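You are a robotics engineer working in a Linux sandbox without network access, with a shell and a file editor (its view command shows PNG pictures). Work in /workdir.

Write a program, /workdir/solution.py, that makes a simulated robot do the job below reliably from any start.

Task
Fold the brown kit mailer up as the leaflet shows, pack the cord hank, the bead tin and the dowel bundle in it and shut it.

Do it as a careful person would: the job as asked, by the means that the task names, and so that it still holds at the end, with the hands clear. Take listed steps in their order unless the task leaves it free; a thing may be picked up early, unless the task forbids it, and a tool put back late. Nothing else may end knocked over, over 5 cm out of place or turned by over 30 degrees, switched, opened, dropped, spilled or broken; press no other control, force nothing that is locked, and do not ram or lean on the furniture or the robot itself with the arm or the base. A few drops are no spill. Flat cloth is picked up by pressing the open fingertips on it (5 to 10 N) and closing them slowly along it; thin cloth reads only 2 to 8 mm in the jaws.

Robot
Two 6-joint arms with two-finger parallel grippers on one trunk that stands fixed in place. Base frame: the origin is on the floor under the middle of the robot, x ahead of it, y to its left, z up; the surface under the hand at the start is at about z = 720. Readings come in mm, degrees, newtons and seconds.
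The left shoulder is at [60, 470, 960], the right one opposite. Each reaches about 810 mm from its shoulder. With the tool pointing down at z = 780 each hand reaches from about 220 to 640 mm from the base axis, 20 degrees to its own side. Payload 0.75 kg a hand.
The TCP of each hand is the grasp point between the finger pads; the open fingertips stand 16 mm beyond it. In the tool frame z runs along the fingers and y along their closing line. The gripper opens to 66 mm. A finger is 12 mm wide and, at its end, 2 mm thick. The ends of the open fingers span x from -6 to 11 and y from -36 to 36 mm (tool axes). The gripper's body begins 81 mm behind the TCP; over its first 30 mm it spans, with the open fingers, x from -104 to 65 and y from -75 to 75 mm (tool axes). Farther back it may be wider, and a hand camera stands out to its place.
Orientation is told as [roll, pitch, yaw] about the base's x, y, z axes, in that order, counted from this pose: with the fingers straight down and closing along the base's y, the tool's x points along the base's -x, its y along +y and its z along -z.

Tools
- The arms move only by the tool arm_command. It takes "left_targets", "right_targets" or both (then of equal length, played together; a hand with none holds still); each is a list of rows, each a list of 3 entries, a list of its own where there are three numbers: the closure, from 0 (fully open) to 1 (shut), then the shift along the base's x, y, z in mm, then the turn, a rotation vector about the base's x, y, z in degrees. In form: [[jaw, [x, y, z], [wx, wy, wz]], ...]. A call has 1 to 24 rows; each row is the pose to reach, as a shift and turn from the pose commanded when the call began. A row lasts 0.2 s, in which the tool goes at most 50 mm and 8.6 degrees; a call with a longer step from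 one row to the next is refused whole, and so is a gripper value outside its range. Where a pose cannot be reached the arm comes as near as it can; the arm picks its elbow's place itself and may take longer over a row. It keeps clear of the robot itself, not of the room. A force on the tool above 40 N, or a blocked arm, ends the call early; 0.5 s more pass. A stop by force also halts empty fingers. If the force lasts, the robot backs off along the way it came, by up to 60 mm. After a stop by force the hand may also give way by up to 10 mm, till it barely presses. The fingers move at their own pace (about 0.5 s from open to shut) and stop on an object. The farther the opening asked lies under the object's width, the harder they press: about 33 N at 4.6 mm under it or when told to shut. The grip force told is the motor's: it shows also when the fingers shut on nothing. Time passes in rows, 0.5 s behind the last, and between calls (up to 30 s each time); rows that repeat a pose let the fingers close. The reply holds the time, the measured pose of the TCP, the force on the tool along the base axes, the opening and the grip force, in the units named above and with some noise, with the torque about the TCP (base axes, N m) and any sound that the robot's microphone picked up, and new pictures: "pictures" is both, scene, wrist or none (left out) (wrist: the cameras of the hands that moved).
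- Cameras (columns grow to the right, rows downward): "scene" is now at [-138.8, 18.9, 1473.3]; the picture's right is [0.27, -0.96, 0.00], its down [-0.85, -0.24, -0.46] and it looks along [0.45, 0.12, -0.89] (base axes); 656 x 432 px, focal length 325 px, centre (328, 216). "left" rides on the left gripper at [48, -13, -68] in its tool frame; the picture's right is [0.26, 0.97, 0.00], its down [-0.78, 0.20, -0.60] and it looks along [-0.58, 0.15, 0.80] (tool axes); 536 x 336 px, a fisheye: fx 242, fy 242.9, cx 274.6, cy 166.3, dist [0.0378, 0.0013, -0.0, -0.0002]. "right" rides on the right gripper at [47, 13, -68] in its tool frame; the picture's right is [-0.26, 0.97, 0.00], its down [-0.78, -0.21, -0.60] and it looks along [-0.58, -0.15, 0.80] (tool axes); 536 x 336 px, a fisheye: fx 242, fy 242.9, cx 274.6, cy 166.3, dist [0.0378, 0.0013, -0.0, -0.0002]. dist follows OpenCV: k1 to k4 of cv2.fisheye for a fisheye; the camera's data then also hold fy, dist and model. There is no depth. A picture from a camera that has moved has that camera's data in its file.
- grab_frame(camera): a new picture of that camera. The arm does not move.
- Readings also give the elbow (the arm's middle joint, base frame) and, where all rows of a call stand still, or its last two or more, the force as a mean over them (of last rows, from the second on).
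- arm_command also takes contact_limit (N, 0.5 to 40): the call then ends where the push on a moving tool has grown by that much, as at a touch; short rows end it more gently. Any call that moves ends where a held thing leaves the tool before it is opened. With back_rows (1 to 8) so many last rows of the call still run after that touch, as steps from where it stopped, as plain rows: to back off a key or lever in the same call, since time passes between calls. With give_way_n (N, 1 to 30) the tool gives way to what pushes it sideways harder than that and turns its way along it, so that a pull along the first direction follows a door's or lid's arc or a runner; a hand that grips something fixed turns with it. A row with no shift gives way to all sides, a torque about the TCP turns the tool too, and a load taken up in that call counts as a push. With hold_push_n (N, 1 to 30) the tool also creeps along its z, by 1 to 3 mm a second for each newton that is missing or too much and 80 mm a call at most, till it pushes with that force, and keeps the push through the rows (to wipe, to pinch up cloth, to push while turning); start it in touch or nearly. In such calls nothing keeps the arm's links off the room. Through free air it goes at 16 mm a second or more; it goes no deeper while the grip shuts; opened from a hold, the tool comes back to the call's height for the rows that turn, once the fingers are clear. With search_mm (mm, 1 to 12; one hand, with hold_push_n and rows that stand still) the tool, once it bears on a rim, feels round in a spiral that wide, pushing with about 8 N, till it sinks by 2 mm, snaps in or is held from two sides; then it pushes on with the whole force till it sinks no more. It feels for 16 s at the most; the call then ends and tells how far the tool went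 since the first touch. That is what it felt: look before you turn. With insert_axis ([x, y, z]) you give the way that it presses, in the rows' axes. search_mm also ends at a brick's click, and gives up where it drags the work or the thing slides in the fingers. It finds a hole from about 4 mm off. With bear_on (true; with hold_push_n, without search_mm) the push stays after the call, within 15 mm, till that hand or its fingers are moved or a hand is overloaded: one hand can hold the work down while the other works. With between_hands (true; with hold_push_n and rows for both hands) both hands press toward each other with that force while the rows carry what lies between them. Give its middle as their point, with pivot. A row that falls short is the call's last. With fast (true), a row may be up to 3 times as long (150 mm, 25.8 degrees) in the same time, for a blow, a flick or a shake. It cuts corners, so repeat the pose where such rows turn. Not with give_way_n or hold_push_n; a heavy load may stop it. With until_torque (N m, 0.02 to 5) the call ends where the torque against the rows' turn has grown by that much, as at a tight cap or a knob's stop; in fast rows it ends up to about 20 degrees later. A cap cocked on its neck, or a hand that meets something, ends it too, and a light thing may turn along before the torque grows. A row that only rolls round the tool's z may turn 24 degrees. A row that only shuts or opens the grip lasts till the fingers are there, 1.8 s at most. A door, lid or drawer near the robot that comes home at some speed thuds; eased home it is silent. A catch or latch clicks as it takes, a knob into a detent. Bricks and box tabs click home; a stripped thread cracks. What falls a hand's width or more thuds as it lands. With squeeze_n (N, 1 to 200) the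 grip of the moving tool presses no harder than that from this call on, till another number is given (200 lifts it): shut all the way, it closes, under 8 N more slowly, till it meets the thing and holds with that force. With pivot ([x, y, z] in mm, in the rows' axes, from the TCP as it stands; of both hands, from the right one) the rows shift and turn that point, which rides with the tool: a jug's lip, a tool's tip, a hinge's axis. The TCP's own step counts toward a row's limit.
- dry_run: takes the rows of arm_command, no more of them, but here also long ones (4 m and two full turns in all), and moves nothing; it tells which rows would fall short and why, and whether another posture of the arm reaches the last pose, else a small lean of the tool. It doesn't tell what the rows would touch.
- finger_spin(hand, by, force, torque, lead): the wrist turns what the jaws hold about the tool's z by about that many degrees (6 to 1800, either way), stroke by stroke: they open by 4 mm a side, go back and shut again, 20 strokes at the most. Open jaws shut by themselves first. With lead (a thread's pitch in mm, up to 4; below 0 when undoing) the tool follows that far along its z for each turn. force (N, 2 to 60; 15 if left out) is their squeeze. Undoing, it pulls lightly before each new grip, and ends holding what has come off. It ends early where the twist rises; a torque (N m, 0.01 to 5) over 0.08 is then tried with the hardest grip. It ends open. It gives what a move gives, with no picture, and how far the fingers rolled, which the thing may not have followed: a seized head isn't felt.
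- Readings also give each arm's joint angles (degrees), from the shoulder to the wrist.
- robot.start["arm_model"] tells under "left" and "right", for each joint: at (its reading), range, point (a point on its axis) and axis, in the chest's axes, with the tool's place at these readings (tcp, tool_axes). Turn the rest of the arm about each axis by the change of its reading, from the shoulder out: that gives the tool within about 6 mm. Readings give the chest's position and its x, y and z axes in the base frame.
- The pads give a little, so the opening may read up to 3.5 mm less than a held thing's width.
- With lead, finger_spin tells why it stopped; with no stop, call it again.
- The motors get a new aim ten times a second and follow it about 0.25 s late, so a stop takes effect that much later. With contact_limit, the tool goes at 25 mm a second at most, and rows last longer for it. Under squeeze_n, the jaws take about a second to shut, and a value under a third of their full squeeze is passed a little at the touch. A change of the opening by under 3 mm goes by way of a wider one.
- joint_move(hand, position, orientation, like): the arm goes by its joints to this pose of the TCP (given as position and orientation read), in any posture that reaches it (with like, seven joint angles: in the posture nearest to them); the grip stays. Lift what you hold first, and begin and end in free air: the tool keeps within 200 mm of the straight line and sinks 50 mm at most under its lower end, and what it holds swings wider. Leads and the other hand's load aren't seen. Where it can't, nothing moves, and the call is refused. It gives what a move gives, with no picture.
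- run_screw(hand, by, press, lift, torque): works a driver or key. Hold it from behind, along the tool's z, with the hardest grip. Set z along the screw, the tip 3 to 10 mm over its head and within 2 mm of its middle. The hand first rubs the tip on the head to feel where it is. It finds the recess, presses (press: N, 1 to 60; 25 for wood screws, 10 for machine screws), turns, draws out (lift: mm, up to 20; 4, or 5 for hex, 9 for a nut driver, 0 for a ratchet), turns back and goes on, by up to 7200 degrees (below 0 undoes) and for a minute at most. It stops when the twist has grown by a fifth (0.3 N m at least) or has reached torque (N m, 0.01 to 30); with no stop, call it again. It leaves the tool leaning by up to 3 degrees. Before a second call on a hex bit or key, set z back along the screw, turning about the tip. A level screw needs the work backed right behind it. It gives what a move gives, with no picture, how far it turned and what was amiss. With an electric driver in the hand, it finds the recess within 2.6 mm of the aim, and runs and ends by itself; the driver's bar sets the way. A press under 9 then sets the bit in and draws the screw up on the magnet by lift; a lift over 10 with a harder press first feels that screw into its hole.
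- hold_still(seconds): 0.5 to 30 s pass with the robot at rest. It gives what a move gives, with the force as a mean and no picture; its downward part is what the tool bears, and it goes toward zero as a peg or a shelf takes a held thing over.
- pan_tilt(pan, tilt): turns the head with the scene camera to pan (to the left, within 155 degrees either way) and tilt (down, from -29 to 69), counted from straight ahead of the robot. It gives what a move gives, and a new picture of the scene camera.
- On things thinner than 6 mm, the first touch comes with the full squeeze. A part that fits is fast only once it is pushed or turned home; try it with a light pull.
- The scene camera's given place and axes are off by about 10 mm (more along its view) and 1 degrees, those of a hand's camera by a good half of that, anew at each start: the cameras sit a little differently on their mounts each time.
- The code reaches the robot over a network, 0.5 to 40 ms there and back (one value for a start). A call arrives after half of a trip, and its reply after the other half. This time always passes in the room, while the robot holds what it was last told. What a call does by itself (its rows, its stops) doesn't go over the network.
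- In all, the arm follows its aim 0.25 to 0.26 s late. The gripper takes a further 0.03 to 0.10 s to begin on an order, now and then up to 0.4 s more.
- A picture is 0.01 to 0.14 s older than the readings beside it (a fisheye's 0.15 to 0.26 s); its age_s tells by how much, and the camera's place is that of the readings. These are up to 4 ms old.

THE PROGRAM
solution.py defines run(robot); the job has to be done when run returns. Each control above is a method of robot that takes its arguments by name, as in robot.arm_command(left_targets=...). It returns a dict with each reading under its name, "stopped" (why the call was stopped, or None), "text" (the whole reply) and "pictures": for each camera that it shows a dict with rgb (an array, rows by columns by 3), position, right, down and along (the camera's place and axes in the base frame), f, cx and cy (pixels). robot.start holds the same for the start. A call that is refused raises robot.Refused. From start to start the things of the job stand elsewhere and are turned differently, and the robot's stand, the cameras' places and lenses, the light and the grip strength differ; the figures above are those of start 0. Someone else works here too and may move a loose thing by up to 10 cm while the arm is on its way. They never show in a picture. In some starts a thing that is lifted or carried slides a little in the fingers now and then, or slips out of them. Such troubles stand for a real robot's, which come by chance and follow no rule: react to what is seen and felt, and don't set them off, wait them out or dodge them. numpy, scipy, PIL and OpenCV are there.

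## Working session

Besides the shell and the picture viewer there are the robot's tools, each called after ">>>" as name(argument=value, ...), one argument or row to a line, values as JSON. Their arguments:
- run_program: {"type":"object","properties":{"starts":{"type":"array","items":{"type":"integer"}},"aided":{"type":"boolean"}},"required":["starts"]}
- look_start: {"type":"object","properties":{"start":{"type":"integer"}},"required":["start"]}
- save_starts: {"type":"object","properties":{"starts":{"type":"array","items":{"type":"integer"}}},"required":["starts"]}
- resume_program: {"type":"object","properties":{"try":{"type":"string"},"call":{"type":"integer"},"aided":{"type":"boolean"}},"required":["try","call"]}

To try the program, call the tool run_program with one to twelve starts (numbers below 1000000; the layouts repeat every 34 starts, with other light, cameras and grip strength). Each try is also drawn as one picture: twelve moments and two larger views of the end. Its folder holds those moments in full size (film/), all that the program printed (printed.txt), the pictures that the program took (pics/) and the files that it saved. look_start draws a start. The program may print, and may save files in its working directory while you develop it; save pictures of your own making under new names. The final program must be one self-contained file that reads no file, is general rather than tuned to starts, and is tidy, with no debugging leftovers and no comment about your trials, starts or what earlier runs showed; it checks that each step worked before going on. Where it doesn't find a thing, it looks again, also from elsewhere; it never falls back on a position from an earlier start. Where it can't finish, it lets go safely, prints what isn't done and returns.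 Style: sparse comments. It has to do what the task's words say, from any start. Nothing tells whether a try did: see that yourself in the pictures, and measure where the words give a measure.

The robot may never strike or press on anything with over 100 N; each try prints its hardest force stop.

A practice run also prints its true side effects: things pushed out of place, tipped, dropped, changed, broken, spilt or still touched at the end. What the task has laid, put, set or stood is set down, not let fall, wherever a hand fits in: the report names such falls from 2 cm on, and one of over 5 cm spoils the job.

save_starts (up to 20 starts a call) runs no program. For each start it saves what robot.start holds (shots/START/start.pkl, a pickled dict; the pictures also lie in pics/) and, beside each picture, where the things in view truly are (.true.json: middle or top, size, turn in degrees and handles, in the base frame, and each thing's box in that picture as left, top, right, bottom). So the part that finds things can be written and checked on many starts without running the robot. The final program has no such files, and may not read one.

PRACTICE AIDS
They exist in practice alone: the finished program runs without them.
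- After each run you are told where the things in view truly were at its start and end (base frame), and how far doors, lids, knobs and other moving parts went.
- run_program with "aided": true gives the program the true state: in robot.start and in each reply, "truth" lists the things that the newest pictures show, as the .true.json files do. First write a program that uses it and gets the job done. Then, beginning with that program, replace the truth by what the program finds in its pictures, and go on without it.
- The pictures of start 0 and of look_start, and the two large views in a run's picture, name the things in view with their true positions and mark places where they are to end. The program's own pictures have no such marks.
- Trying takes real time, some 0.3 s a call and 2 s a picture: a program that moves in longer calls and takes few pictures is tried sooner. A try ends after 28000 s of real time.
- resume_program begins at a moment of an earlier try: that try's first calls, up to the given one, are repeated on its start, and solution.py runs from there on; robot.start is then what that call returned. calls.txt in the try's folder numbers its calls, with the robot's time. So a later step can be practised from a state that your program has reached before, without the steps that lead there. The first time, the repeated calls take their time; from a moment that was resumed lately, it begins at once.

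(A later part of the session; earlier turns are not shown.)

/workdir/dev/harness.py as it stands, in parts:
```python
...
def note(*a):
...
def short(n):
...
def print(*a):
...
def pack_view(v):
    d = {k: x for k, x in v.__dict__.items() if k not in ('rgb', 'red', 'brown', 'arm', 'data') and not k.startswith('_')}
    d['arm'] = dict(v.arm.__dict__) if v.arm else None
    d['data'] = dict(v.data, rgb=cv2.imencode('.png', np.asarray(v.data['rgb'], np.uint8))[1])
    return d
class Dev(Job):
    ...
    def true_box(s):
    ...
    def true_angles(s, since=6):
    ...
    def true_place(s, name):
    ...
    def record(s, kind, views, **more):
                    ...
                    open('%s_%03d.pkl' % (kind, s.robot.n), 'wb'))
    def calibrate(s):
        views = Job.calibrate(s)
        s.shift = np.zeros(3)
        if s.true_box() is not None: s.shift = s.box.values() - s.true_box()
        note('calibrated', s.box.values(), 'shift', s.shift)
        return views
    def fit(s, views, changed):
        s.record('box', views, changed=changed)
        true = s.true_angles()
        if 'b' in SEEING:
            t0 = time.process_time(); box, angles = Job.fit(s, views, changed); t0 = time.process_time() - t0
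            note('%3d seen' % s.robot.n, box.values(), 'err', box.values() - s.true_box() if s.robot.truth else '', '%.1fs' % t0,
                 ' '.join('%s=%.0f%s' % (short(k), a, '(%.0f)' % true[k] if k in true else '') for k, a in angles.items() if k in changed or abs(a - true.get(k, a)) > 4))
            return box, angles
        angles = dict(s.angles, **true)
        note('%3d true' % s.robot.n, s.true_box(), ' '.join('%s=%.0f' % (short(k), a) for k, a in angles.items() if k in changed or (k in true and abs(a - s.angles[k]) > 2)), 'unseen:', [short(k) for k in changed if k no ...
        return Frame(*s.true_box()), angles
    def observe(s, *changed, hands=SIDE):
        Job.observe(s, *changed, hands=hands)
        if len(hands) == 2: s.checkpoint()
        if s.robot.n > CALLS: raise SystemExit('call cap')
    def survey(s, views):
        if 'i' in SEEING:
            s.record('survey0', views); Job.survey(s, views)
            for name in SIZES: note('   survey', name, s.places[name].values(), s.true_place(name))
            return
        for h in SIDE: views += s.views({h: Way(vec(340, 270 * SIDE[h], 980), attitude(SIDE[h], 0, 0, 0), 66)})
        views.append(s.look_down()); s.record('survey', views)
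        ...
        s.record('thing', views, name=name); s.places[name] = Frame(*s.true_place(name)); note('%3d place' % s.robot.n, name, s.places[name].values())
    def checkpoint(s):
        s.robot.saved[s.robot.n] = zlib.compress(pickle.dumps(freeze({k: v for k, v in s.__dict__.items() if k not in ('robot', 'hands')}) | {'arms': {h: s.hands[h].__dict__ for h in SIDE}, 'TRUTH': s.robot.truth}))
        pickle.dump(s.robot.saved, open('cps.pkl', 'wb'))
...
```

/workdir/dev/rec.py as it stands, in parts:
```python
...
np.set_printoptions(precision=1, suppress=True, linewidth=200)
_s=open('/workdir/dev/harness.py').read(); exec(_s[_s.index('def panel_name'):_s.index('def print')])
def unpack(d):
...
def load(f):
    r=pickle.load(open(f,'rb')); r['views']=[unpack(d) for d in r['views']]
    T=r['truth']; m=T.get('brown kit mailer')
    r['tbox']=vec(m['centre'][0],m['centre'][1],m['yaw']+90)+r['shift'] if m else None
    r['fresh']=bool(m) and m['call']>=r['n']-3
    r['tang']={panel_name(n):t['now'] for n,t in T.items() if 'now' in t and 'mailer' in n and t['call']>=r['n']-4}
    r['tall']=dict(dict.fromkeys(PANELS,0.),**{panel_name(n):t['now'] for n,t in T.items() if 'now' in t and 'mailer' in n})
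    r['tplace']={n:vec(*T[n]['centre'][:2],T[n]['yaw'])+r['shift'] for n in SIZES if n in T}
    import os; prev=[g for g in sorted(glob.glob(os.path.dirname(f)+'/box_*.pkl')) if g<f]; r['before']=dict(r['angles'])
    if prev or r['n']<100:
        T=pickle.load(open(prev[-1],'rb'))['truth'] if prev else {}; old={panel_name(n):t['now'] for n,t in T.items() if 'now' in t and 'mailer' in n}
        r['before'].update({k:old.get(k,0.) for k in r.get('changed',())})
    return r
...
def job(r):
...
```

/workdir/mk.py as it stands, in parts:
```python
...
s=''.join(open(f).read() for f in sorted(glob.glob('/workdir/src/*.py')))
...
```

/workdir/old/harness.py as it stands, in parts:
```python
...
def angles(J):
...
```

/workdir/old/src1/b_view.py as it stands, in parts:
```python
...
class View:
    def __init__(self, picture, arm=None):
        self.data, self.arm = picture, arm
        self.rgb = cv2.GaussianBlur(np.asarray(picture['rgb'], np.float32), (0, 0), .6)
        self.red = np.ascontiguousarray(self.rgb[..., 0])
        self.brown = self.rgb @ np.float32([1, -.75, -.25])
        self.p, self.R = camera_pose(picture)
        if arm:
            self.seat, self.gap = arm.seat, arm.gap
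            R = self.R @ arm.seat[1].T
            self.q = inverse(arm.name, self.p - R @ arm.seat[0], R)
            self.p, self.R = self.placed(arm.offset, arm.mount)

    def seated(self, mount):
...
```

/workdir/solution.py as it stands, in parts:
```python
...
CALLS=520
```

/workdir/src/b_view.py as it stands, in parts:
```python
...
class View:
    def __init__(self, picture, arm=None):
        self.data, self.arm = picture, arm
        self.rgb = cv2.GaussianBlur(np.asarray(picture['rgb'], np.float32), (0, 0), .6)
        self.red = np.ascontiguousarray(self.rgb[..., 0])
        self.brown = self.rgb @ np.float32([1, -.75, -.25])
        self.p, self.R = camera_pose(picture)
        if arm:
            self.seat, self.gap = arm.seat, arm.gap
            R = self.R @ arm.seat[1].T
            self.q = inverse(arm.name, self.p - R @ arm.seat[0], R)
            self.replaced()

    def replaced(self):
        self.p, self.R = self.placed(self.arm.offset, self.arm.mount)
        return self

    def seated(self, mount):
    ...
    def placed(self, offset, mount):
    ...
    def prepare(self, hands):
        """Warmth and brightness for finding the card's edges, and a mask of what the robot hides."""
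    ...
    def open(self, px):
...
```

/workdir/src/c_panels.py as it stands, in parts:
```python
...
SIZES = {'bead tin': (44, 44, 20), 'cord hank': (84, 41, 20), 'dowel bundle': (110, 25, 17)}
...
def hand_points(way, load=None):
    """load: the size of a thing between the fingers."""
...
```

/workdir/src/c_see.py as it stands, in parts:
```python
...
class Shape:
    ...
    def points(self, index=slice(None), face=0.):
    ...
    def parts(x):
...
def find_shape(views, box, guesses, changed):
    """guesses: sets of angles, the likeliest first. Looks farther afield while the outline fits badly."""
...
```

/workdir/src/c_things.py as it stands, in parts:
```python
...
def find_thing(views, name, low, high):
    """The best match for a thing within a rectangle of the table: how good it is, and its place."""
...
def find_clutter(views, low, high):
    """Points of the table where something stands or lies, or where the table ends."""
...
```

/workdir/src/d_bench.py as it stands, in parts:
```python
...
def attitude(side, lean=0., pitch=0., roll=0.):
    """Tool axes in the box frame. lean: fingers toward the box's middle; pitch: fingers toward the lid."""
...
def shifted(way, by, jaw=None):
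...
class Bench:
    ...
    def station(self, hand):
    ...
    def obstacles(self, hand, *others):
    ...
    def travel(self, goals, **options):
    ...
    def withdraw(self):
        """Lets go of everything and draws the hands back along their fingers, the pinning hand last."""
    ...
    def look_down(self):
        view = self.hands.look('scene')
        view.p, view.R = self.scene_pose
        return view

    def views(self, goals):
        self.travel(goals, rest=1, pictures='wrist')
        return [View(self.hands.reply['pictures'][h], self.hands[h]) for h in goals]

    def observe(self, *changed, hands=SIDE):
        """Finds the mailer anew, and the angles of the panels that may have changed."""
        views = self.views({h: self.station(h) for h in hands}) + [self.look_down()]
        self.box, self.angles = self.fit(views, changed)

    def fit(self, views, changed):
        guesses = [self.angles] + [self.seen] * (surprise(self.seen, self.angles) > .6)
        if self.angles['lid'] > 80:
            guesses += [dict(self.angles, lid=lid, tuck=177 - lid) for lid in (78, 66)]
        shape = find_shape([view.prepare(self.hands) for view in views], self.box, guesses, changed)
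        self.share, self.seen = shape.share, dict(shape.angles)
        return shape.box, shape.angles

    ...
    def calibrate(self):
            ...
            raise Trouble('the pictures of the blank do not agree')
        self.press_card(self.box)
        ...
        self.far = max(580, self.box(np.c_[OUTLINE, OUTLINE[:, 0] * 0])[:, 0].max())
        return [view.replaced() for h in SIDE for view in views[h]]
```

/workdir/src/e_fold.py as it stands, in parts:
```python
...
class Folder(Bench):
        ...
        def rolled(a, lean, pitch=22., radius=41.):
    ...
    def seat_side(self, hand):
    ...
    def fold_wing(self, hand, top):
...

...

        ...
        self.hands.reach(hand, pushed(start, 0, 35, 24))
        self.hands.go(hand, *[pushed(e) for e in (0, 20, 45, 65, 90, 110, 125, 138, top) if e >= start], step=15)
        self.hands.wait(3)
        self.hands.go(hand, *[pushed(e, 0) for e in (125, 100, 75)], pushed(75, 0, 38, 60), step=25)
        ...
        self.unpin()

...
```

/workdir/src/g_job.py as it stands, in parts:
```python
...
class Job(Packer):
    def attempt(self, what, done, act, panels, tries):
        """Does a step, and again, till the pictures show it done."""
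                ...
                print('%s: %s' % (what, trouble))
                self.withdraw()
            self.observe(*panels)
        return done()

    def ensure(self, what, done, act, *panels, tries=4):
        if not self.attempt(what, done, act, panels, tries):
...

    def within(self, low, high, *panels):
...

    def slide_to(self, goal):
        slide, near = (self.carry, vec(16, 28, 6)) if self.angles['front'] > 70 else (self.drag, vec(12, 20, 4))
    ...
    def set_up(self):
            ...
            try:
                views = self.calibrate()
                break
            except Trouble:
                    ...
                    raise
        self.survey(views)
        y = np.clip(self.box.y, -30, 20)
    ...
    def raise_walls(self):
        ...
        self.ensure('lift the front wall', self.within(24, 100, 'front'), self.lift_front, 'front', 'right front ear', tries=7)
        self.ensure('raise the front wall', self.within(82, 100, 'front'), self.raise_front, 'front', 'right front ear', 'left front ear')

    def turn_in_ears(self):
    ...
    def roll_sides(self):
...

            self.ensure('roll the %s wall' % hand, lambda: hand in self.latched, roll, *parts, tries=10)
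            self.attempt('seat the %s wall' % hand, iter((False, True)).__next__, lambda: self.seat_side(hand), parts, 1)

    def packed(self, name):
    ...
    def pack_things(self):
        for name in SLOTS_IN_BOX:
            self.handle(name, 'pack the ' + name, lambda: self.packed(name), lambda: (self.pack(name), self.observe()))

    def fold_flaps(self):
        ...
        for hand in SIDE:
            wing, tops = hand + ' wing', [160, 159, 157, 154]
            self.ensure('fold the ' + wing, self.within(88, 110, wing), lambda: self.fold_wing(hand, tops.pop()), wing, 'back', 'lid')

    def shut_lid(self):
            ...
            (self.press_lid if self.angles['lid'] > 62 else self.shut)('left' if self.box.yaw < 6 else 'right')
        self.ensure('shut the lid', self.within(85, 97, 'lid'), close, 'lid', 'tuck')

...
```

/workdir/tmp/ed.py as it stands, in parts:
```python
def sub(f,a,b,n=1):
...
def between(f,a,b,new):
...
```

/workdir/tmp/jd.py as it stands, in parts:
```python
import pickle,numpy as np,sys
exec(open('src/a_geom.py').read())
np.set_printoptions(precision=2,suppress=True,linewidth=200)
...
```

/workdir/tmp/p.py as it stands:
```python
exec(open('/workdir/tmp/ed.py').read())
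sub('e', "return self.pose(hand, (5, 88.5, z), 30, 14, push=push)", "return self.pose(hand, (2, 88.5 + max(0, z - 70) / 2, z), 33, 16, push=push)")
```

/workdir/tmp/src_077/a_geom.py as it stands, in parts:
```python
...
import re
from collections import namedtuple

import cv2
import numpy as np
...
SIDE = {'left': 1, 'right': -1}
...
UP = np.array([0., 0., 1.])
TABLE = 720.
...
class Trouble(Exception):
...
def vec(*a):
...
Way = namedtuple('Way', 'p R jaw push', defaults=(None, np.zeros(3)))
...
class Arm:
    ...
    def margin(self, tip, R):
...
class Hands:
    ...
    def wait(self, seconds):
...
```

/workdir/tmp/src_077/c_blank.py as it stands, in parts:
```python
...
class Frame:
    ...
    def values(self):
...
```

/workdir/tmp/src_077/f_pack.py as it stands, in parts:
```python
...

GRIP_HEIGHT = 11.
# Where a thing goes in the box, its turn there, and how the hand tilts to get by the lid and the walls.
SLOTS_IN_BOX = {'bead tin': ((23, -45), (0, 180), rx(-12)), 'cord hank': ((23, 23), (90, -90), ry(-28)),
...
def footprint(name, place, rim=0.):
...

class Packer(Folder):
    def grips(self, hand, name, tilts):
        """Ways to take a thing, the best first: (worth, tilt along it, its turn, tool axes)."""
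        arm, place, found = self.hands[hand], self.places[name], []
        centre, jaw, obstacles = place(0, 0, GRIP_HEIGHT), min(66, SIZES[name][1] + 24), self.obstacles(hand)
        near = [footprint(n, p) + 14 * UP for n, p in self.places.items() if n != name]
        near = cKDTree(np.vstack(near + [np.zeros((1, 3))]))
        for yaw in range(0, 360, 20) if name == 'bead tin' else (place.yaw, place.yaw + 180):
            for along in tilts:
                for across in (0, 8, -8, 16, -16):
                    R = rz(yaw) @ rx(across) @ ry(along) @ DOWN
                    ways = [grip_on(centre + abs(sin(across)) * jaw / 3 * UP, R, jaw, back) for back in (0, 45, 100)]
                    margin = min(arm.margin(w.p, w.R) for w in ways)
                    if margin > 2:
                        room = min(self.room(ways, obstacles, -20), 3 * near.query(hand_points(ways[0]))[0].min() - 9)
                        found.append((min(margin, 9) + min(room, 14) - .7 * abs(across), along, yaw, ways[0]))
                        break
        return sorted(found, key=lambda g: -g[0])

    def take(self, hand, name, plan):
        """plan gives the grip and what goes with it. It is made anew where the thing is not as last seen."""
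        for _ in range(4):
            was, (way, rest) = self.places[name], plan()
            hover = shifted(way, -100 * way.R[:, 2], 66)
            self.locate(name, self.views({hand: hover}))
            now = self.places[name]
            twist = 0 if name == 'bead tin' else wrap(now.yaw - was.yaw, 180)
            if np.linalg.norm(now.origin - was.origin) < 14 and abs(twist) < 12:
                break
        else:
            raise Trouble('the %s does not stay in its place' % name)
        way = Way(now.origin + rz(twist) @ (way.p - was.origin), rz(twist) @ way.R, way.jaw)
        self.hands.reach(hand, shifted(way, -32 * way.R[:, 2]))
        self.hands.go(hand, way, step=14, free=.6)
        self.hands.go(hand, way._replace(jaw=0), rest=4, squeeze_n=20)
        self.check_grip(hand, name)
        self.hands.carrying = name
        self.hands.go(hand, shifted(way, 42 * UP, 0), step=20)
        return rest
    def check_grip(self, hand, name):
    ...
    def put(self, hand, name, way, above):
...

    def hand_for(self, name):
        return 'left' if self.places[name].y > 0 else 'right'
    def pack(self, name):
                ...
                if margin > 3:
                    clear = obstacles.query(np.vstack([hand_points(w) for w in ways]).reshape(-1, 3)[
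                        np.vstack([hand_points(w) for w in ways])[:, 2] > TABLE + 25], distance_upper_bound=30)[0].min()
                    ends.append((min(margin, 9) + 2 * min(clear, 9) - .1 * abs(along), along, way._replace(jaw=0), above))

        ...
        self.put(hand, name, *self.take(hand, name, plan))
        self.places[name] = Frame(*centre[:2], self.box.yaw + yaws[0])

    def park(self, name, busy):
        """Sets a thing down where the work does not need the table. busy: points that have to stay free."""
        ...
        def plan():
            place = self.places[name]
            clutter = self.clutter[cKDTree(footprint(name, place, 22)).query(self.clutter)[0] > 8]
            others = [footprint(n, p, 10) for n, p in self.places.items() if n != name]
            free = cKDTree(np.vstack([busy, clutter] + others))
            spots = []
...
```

View /workdir/tmp/v.png

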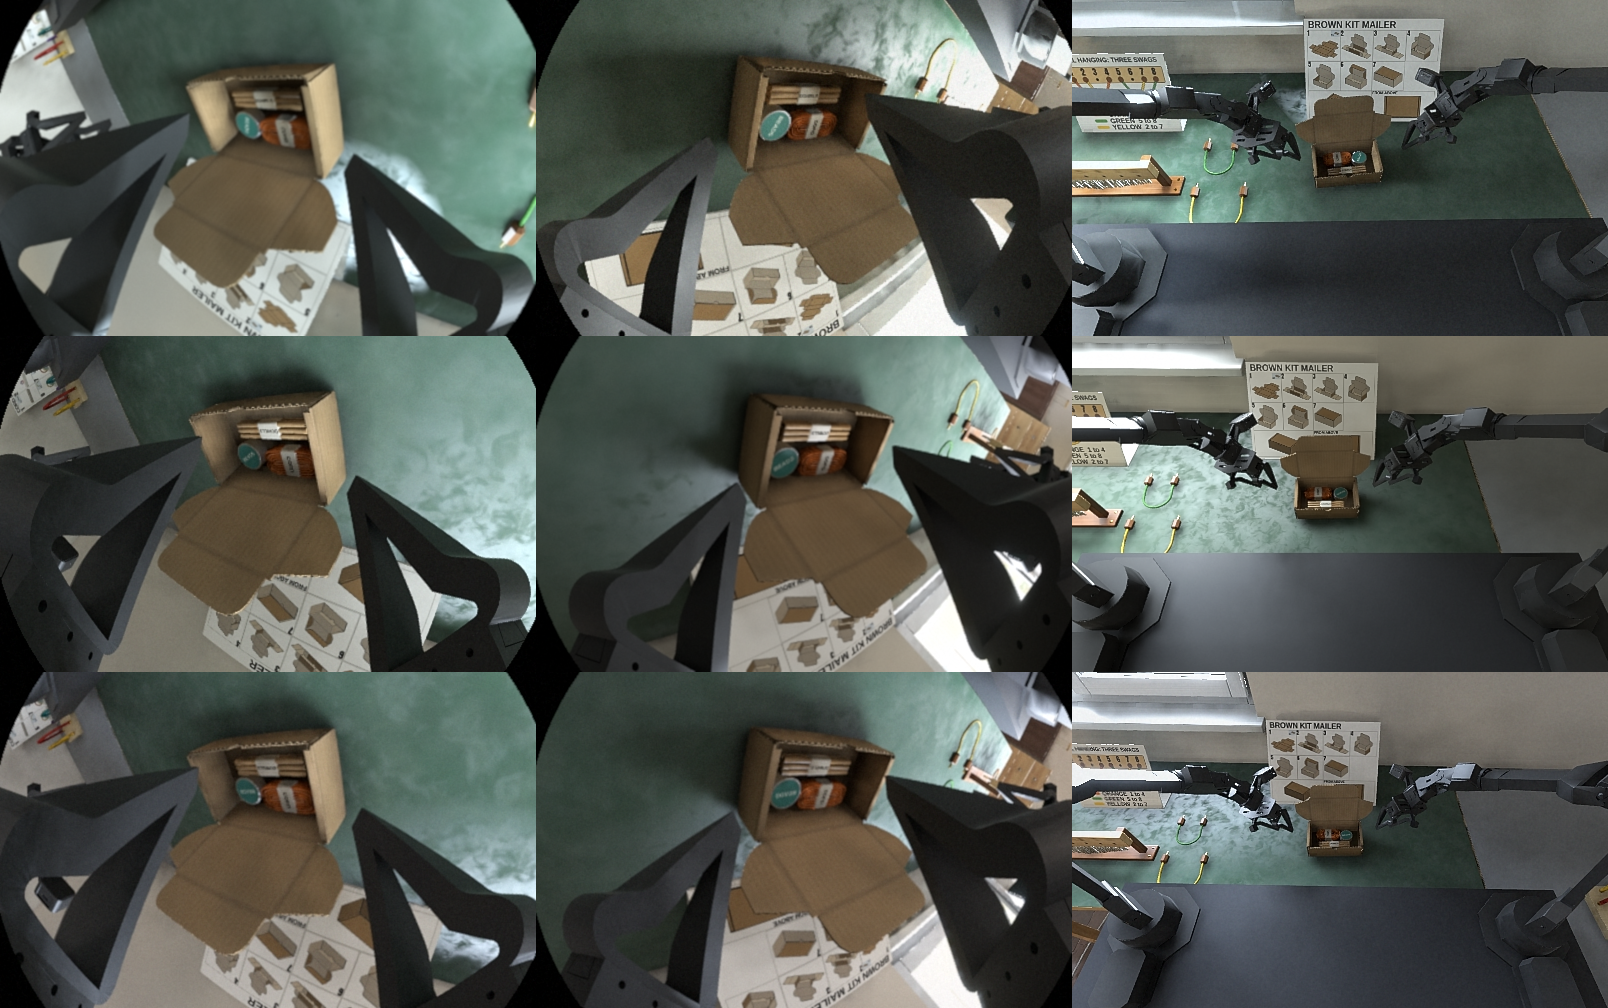

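```bash
cd /workdir; python3 - <<'E'
exec(open('/workdir/tmp/ed.py').read())
sub('d_b','''    def observe(self, *changed, hands=SIDE):
        """Finds the mailer anew, and the angles of the panels that may have changed."""
        views = self.views({h: self.station(h) for h in hands}) + [self.look_down()]
        self.box, self.angles = self.fit(views, changed)
''','''    def observe(self, *changed):
        """Finds the mailer anew, and the angles of the panels that may have changed."""
        for higher, needed in ((0, .62), (45, .58), (0, .5)):
            views = self.views({h: shifted(self.station(h), higher * UP) for h in SIDE})
            self.box, self.angles = self.fit(views, changed)
            if self.share > needed:
                return views
        raise Trouble('the mailer is not to be made out')
''')
sub('d_b','''        self.travel(goals, rest=1, pictures='wrist')
        return [View(self.hands.reply['pictures'][h], self.hands[h]) for h in goals]
''','''        self.travel(goals, rest=1, pictures='wrist')
        return [View(self.hands.reply['pictures'][h], self.hands[h]).prepare(self.hands) for h in goals]
''')
sub('d_b','''            views = self.views({h: shifted(self.station(h), higher * UP) for h in SIDE})
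''','''            views = self.views({h: shifted(self.station(h), higher * UP) for h in SIDE}) + [self.look_down()]
''')
sub('d_b','''        view.p, view.R = self.scene_pose
        return view
''','''        view.p, view.R = self.scene_pose
        return view.prepare(self.hands)
''')
sub('d_b','find_shape([view.prepare(self.hands) for view in views], self.box','find_shape(views, self.box')
sub('d_b','''        return [view.replaced() for h in SIDE for view in views[h]]
''','')
sub('src/b_view.py','''            self.replaced()

    def replaced(self):
        self.p, self.R = self.placed(self.arm.offset, self.arm.mount)
        return self
''','''            self.p, self.R = self.placed(arm.offset, arm.mount)
''')
sub('f_p','''class Packer(Folder):
''','''class Packer(Folder):
    def look_about(self, x, y, z, roll):
        goals = {h: Way(vec(x, y * SIDE[h], TABLE + z), attitude(SIDE[h], roll=roll), 66) for h in SIDE}
        return self.views(goals) + [self.look_down()]

    def search(self, names, views):
        """Looks from one place after another till the things show clearly."""
        for lookout, needed in zip(LOOKOUTS, (.72, .66, .6, .5)):
            views = views + self.look_about(*lookout)
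            found = {name: find_thing(views, name, *WORK_AREA) for name in names}
            score, name = min((score, name) for name, (score, _) in found.items())
            if score > needed:
                self.places.update({name: place for name, (_, place) in found.items()})
                return views
        raise Trouble('the %s is not to be seen' % name)

    def survey(self):
        clutter = find_clutter(self.search(SIZES, self.look_about(*LOOKOUTS[-1])), *WORK_AREA)
        things = np.vstack([footprint(name, place) for name, place in self.places.items()])
        self.clutter = clutter[cKDTree(things).query(clutter)[0] > 20]
        self.far = max(self.far, things[:, 0].max())

    def locate(self, name, views):
        """Finds a thing in the box, else near where it was, else anywhere."""
        for at, reach, needed in ((self.box.origin, (50, 85), .55), (self.places[name].origin, (130, 130), .7)):
            score, place = find_thing(views, name, at[:2] - reach, at[:2] + reach)
            if score > needed:
                self.places[name] = place
                return
        self.search([name], views)

''')
sub('f_p','''GRIP_HEIGHT = 11.
''','''WORK_AREA = (215, -520), (690, 520)
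LOOKOUTS = [(430, 380, 240, 90), (500, 270, 230, 180), (430, 220, 240, 90), (340, 270, 260, 0)]  # x, y, height, roll
GRIP_HEIGHT = 11.
''')
sub('f_p','''            hover = shifted(way, -100 * way.R[:, 2], 66)
            self.locate(name, self.views({hand: hover}))
''','''            hover = shifted(way, way.R @ (20, 0, -100), 66)
            if self.hands[hand].margin(hover.p, hover.R) < 2:
                hover = shifted(way, -100 * way.R[:, 2], 66)
            self.locate(name, self.views({hand: hover}))
''')
sub('f_p','''        self.hands.reach(hand, shifted(way, -32 * way.R[:, 2]))
''','''        self.travel({hand: shifted(way, -70 * way.R[:, 2])})
        self.hands.reach(hand, shifted(way, -32 * way.R[:, 2]))
''')
sub('f_p','''        self.hands.carrying = name
''','''        self.hands.carrying, self.taken = name, (hand, name, way._replace(jaw=0))
''')
sub('f_p','''    def hand_for(self''','''    def put_back(self):
        """What is still in the fingers goes back to where it lay."""
        if self.hands.carrying:
            hand, name, way = self.taken
            with suppress(Trouble, self.robot.Refused):
                self.check_grip(hand, name)
                self.put(hand, name, way, 42 * UP)

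    def hand_for(self''')
sub('f_p','''                    clear = obstacles.query(np.vstack([hand_points(w) for w in ways]).reshape(-1, 3)[
                        np.vstack([hand_points(w) for w in ways])[:, 2] > TABLE + 25], distance_upper_bound=30)[0].min()
''','''                    points = np.vstack([hand_points(w) for w in ways])
                    clear = obstacles.query(points[points[:, 2] > TABLE + 25], distance_upper_bound=30)[0].min()
''')
sub('f_p','''        self.places[name] = Frame(*centre[:2], self.box.yaw + yaws[0])
''','''        self.places[name] = Frame(*centre[:2], self.box.yaw + yaws[0])
        self.locate(name, self.observe())
''')
sub('f_p','''            clutter = self.clutter[cKDTree(footprint(name, place, 22)).query(self.clutter)[0] > 8]
''','')
sub('f_p','np.vstack([busy, clutter] + others)','np.vstack([busy, self.clutter] + others)')
sub('src/a_geom.py','from collections import namedtuple\n','from collections import namedtuple\nfrom contextlib import suppress\n')
between('g_j','    def attempt(','    def ensure(','''    def try_once(self, what, act, panels=()):
        """Does a step as far as it goes, then looks at what has come of it."""
        try:
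            act()
        except (Trouble, self.robot.Refused) as trouble:
            print('%s: %s' % (what, trouble))
            self.withdraw()
        self.observe(*panels)

    def attempt(self, what, done, act, panels, tries):
        for _ in range(tries):
            if not done():
                self.try_once(what, act, panels)
        return done()

''')
sub('g_j','''                views = self.calibrate()
''','''                self.calibrate()
''')
sub('g_j','self.survey(views)','self.survey()')
sub('g_j','''                self.withdraw()
                self.observe()
                self.locate(name, [])
''','''                self.put_back()
                self.withdraw()
                self.locate(name, self.observe())
''')
sub('g_j','''        self.ensure('raise the front wall', self.within(82, 100, 'front'), self.raise_front, 'front', 'right front ear', 'left front ear')
''','''        self.improve('raise the front wall', 'front', (76, 82), self.raise_front, 'right front ear', 'left front ear')
''')
sub('g_j','''    def slide_to(''','''    def improve(self, what, panel, least, act, *others):
        """least: the angle that will do, and the one that is worth a second try."""
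        self.attempt(what, self.within(least[1], 115, panel), act, (panel, *others), 2)
        self.ensure(what, self.within(least[0], 115, panel), act, panel, *others, tries=2)

    def slide_to(''')
sub('g_j','''            self.ensure('roll the %s wall' % hand, lambda: hand in self.latched, roll, *parts, tries=10)
            self.attempt('seat the %s wall' % hand, iter((False, True)).__next__, lambda: self.seat_side(hand), parts, 1)
''','''            def rolled():
                return hand in self.latched and self.angles[parts[0]] > 78 and sum(map(self.angles.get, parts[1:])) > 150

            self.ensure('roll the %s wall' % hand, rolled, roll, *parts, tries=10)
            self.try_once('seat the %s wall' % hand, lambda: self.seat_side(hand), parts)
''')
sub('g_j','lambda: (self.pack(name), self.observe()))','lambda: self.pack(name))')
sub('g_j','''[160, 159, 157, 154]
            self.ensure('fold the ' + wing, self.within(88, 110, wing), lambda: self.fold_wing(hand, tops.pop()), wing, 'back', 'lid')
''','''[160, 159, 158, 156]
            self.improve('fold the ' + wing, wing, (83, 86), lambda: self.fold_wing(hand, tops.pop()), 'back', 'lid')
''')
sub('e_f','''if e >= start], step=15)
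        self.hands.wait(3)''','''if e >= start], step=15)
        self.hands.wait(8)''')
sub('g_j',"self.within(85, 97, 'lid')","self.within(85, 105, 'lid')")
# harness
between('dev/harness.py','    def calibrate(s):','    def fit(','''    def calibrate(s):
        Job.calibrate(s)
        s.shift = np.zeros(3)
        if s.true_box() is not None: s.shift = s.box.values() - s.true_box()
        note('calibrated', s.box.values(), 'shift', s.shift)
''')
between('dev/harness.py','    def fit(s','    def checkpoint(','''    def fit(s, views, changed):
        s.record('box', views, changed=changed)
        true = s.true_angles()
        t0 = time.process_time(); box, angles = Job.fit(s, views, changed); t0 = time.process_time() - t0
        err = box.values() - s.true_box() if s.robot.truth else np.zeros(3)
        note('%3d seen' % s.robot.n, np.round(box.values()), 'err %s' % err if np.abs(err * (1, 1, 2)).max() > 4 else '', 's%.2f' % s.share,
             ' '.join('%s=%.0f%s' % (short(k), a, '(%.0f)' % true[k] if k in true else '') for k, a in angles.items() if k in changed or abs(a - true.get(k, a)) > 9))
        return box, angles
    def observe(s, *changed):
        views = Job.observe(s, *changed)
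        s.checkpoint()
        if s.robot.n > CALLS: raise SystemExit('call cap')
        return views
    def search(s, names, views):
        views = Job.search(s, names, views); s.record('survey', views)
        note('%3d search' % s.robot.n, len(views), *['%s %.2f %s' % (n[:4], find_thing(views, n, *WORK_AREA)[0], np.round(s.places[n].values() - (0 if s.true_place(n) is None else s.true_place(n)))) for n in names])
        return views
    def locate(s, name, views):
        s.record('thing', views, name=name); Job.locate(s, name, views)
        note('%3d locate' % s.robot.n, name, np.round(s.places[name].values()), s.true_place(name))
''')
sub('dev/harness.py',"if k not in ('rgb', 'red', 'brown', 'arm', 'data')","if k not in ('rgb', 'red', 'brown', 'arm', 'data', 'tones', 'colours', 'hidden')")
E
cat dev/c.sh dev/o.sh; ./mk.py; df -h /workdir | tail -1; python3 - <<'E'
exec(open('/workdir/dev/rec.py').read())
r=load(glob.glob('/workdir/runs/078_start4/survey_*.pkl')[0]); J=job(r)
for x,y,z,roll in LOOKOUTS: print([round(J.hands[h].margin(vec(x,y*SIDE[h],TABLE+z),attitude(SIDE[h],roll=roll))) for h in SIDE])
E
```

```text
#!/bin/bash
/workdir/dev/o.sh $1 ${2:-150} | grep -v -E 'held thing left|click|[0-9] place |calibrated|pegs' | sed -E 's/ true \[[^]]*\]//' | tr '\n' ';' | sed 's/####/\n##/g'; echo
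#!/bin/bash
for d in /workdir/runs/$1*; do echo "#### $(basename $d)"; sed -E 's/ +/ /g; s/\(the readings are from after the stop\).*//; s/ unseen: \[\]//; s/, approached as far as the arm can//' $d/out.txt | grep -v '^== ' | cut -c1-${2:-200}; tail -1 $d/out.txt | grep '^== '; done
/dev/vda        252G  3.9G   78G   5% /
[51, 50]
[20, 21]
[46, 45]
[49, 48]
```

```bash
cd /workdir; sed -i "s/r\['views'\]=\[unpack(d) for d in r\['views'\]\]/r['views']=[unpack(d).prepare(FakeHands(r['hands'])) for d in r['views']]/" dev/rec.py
```

```text
(no output)
```

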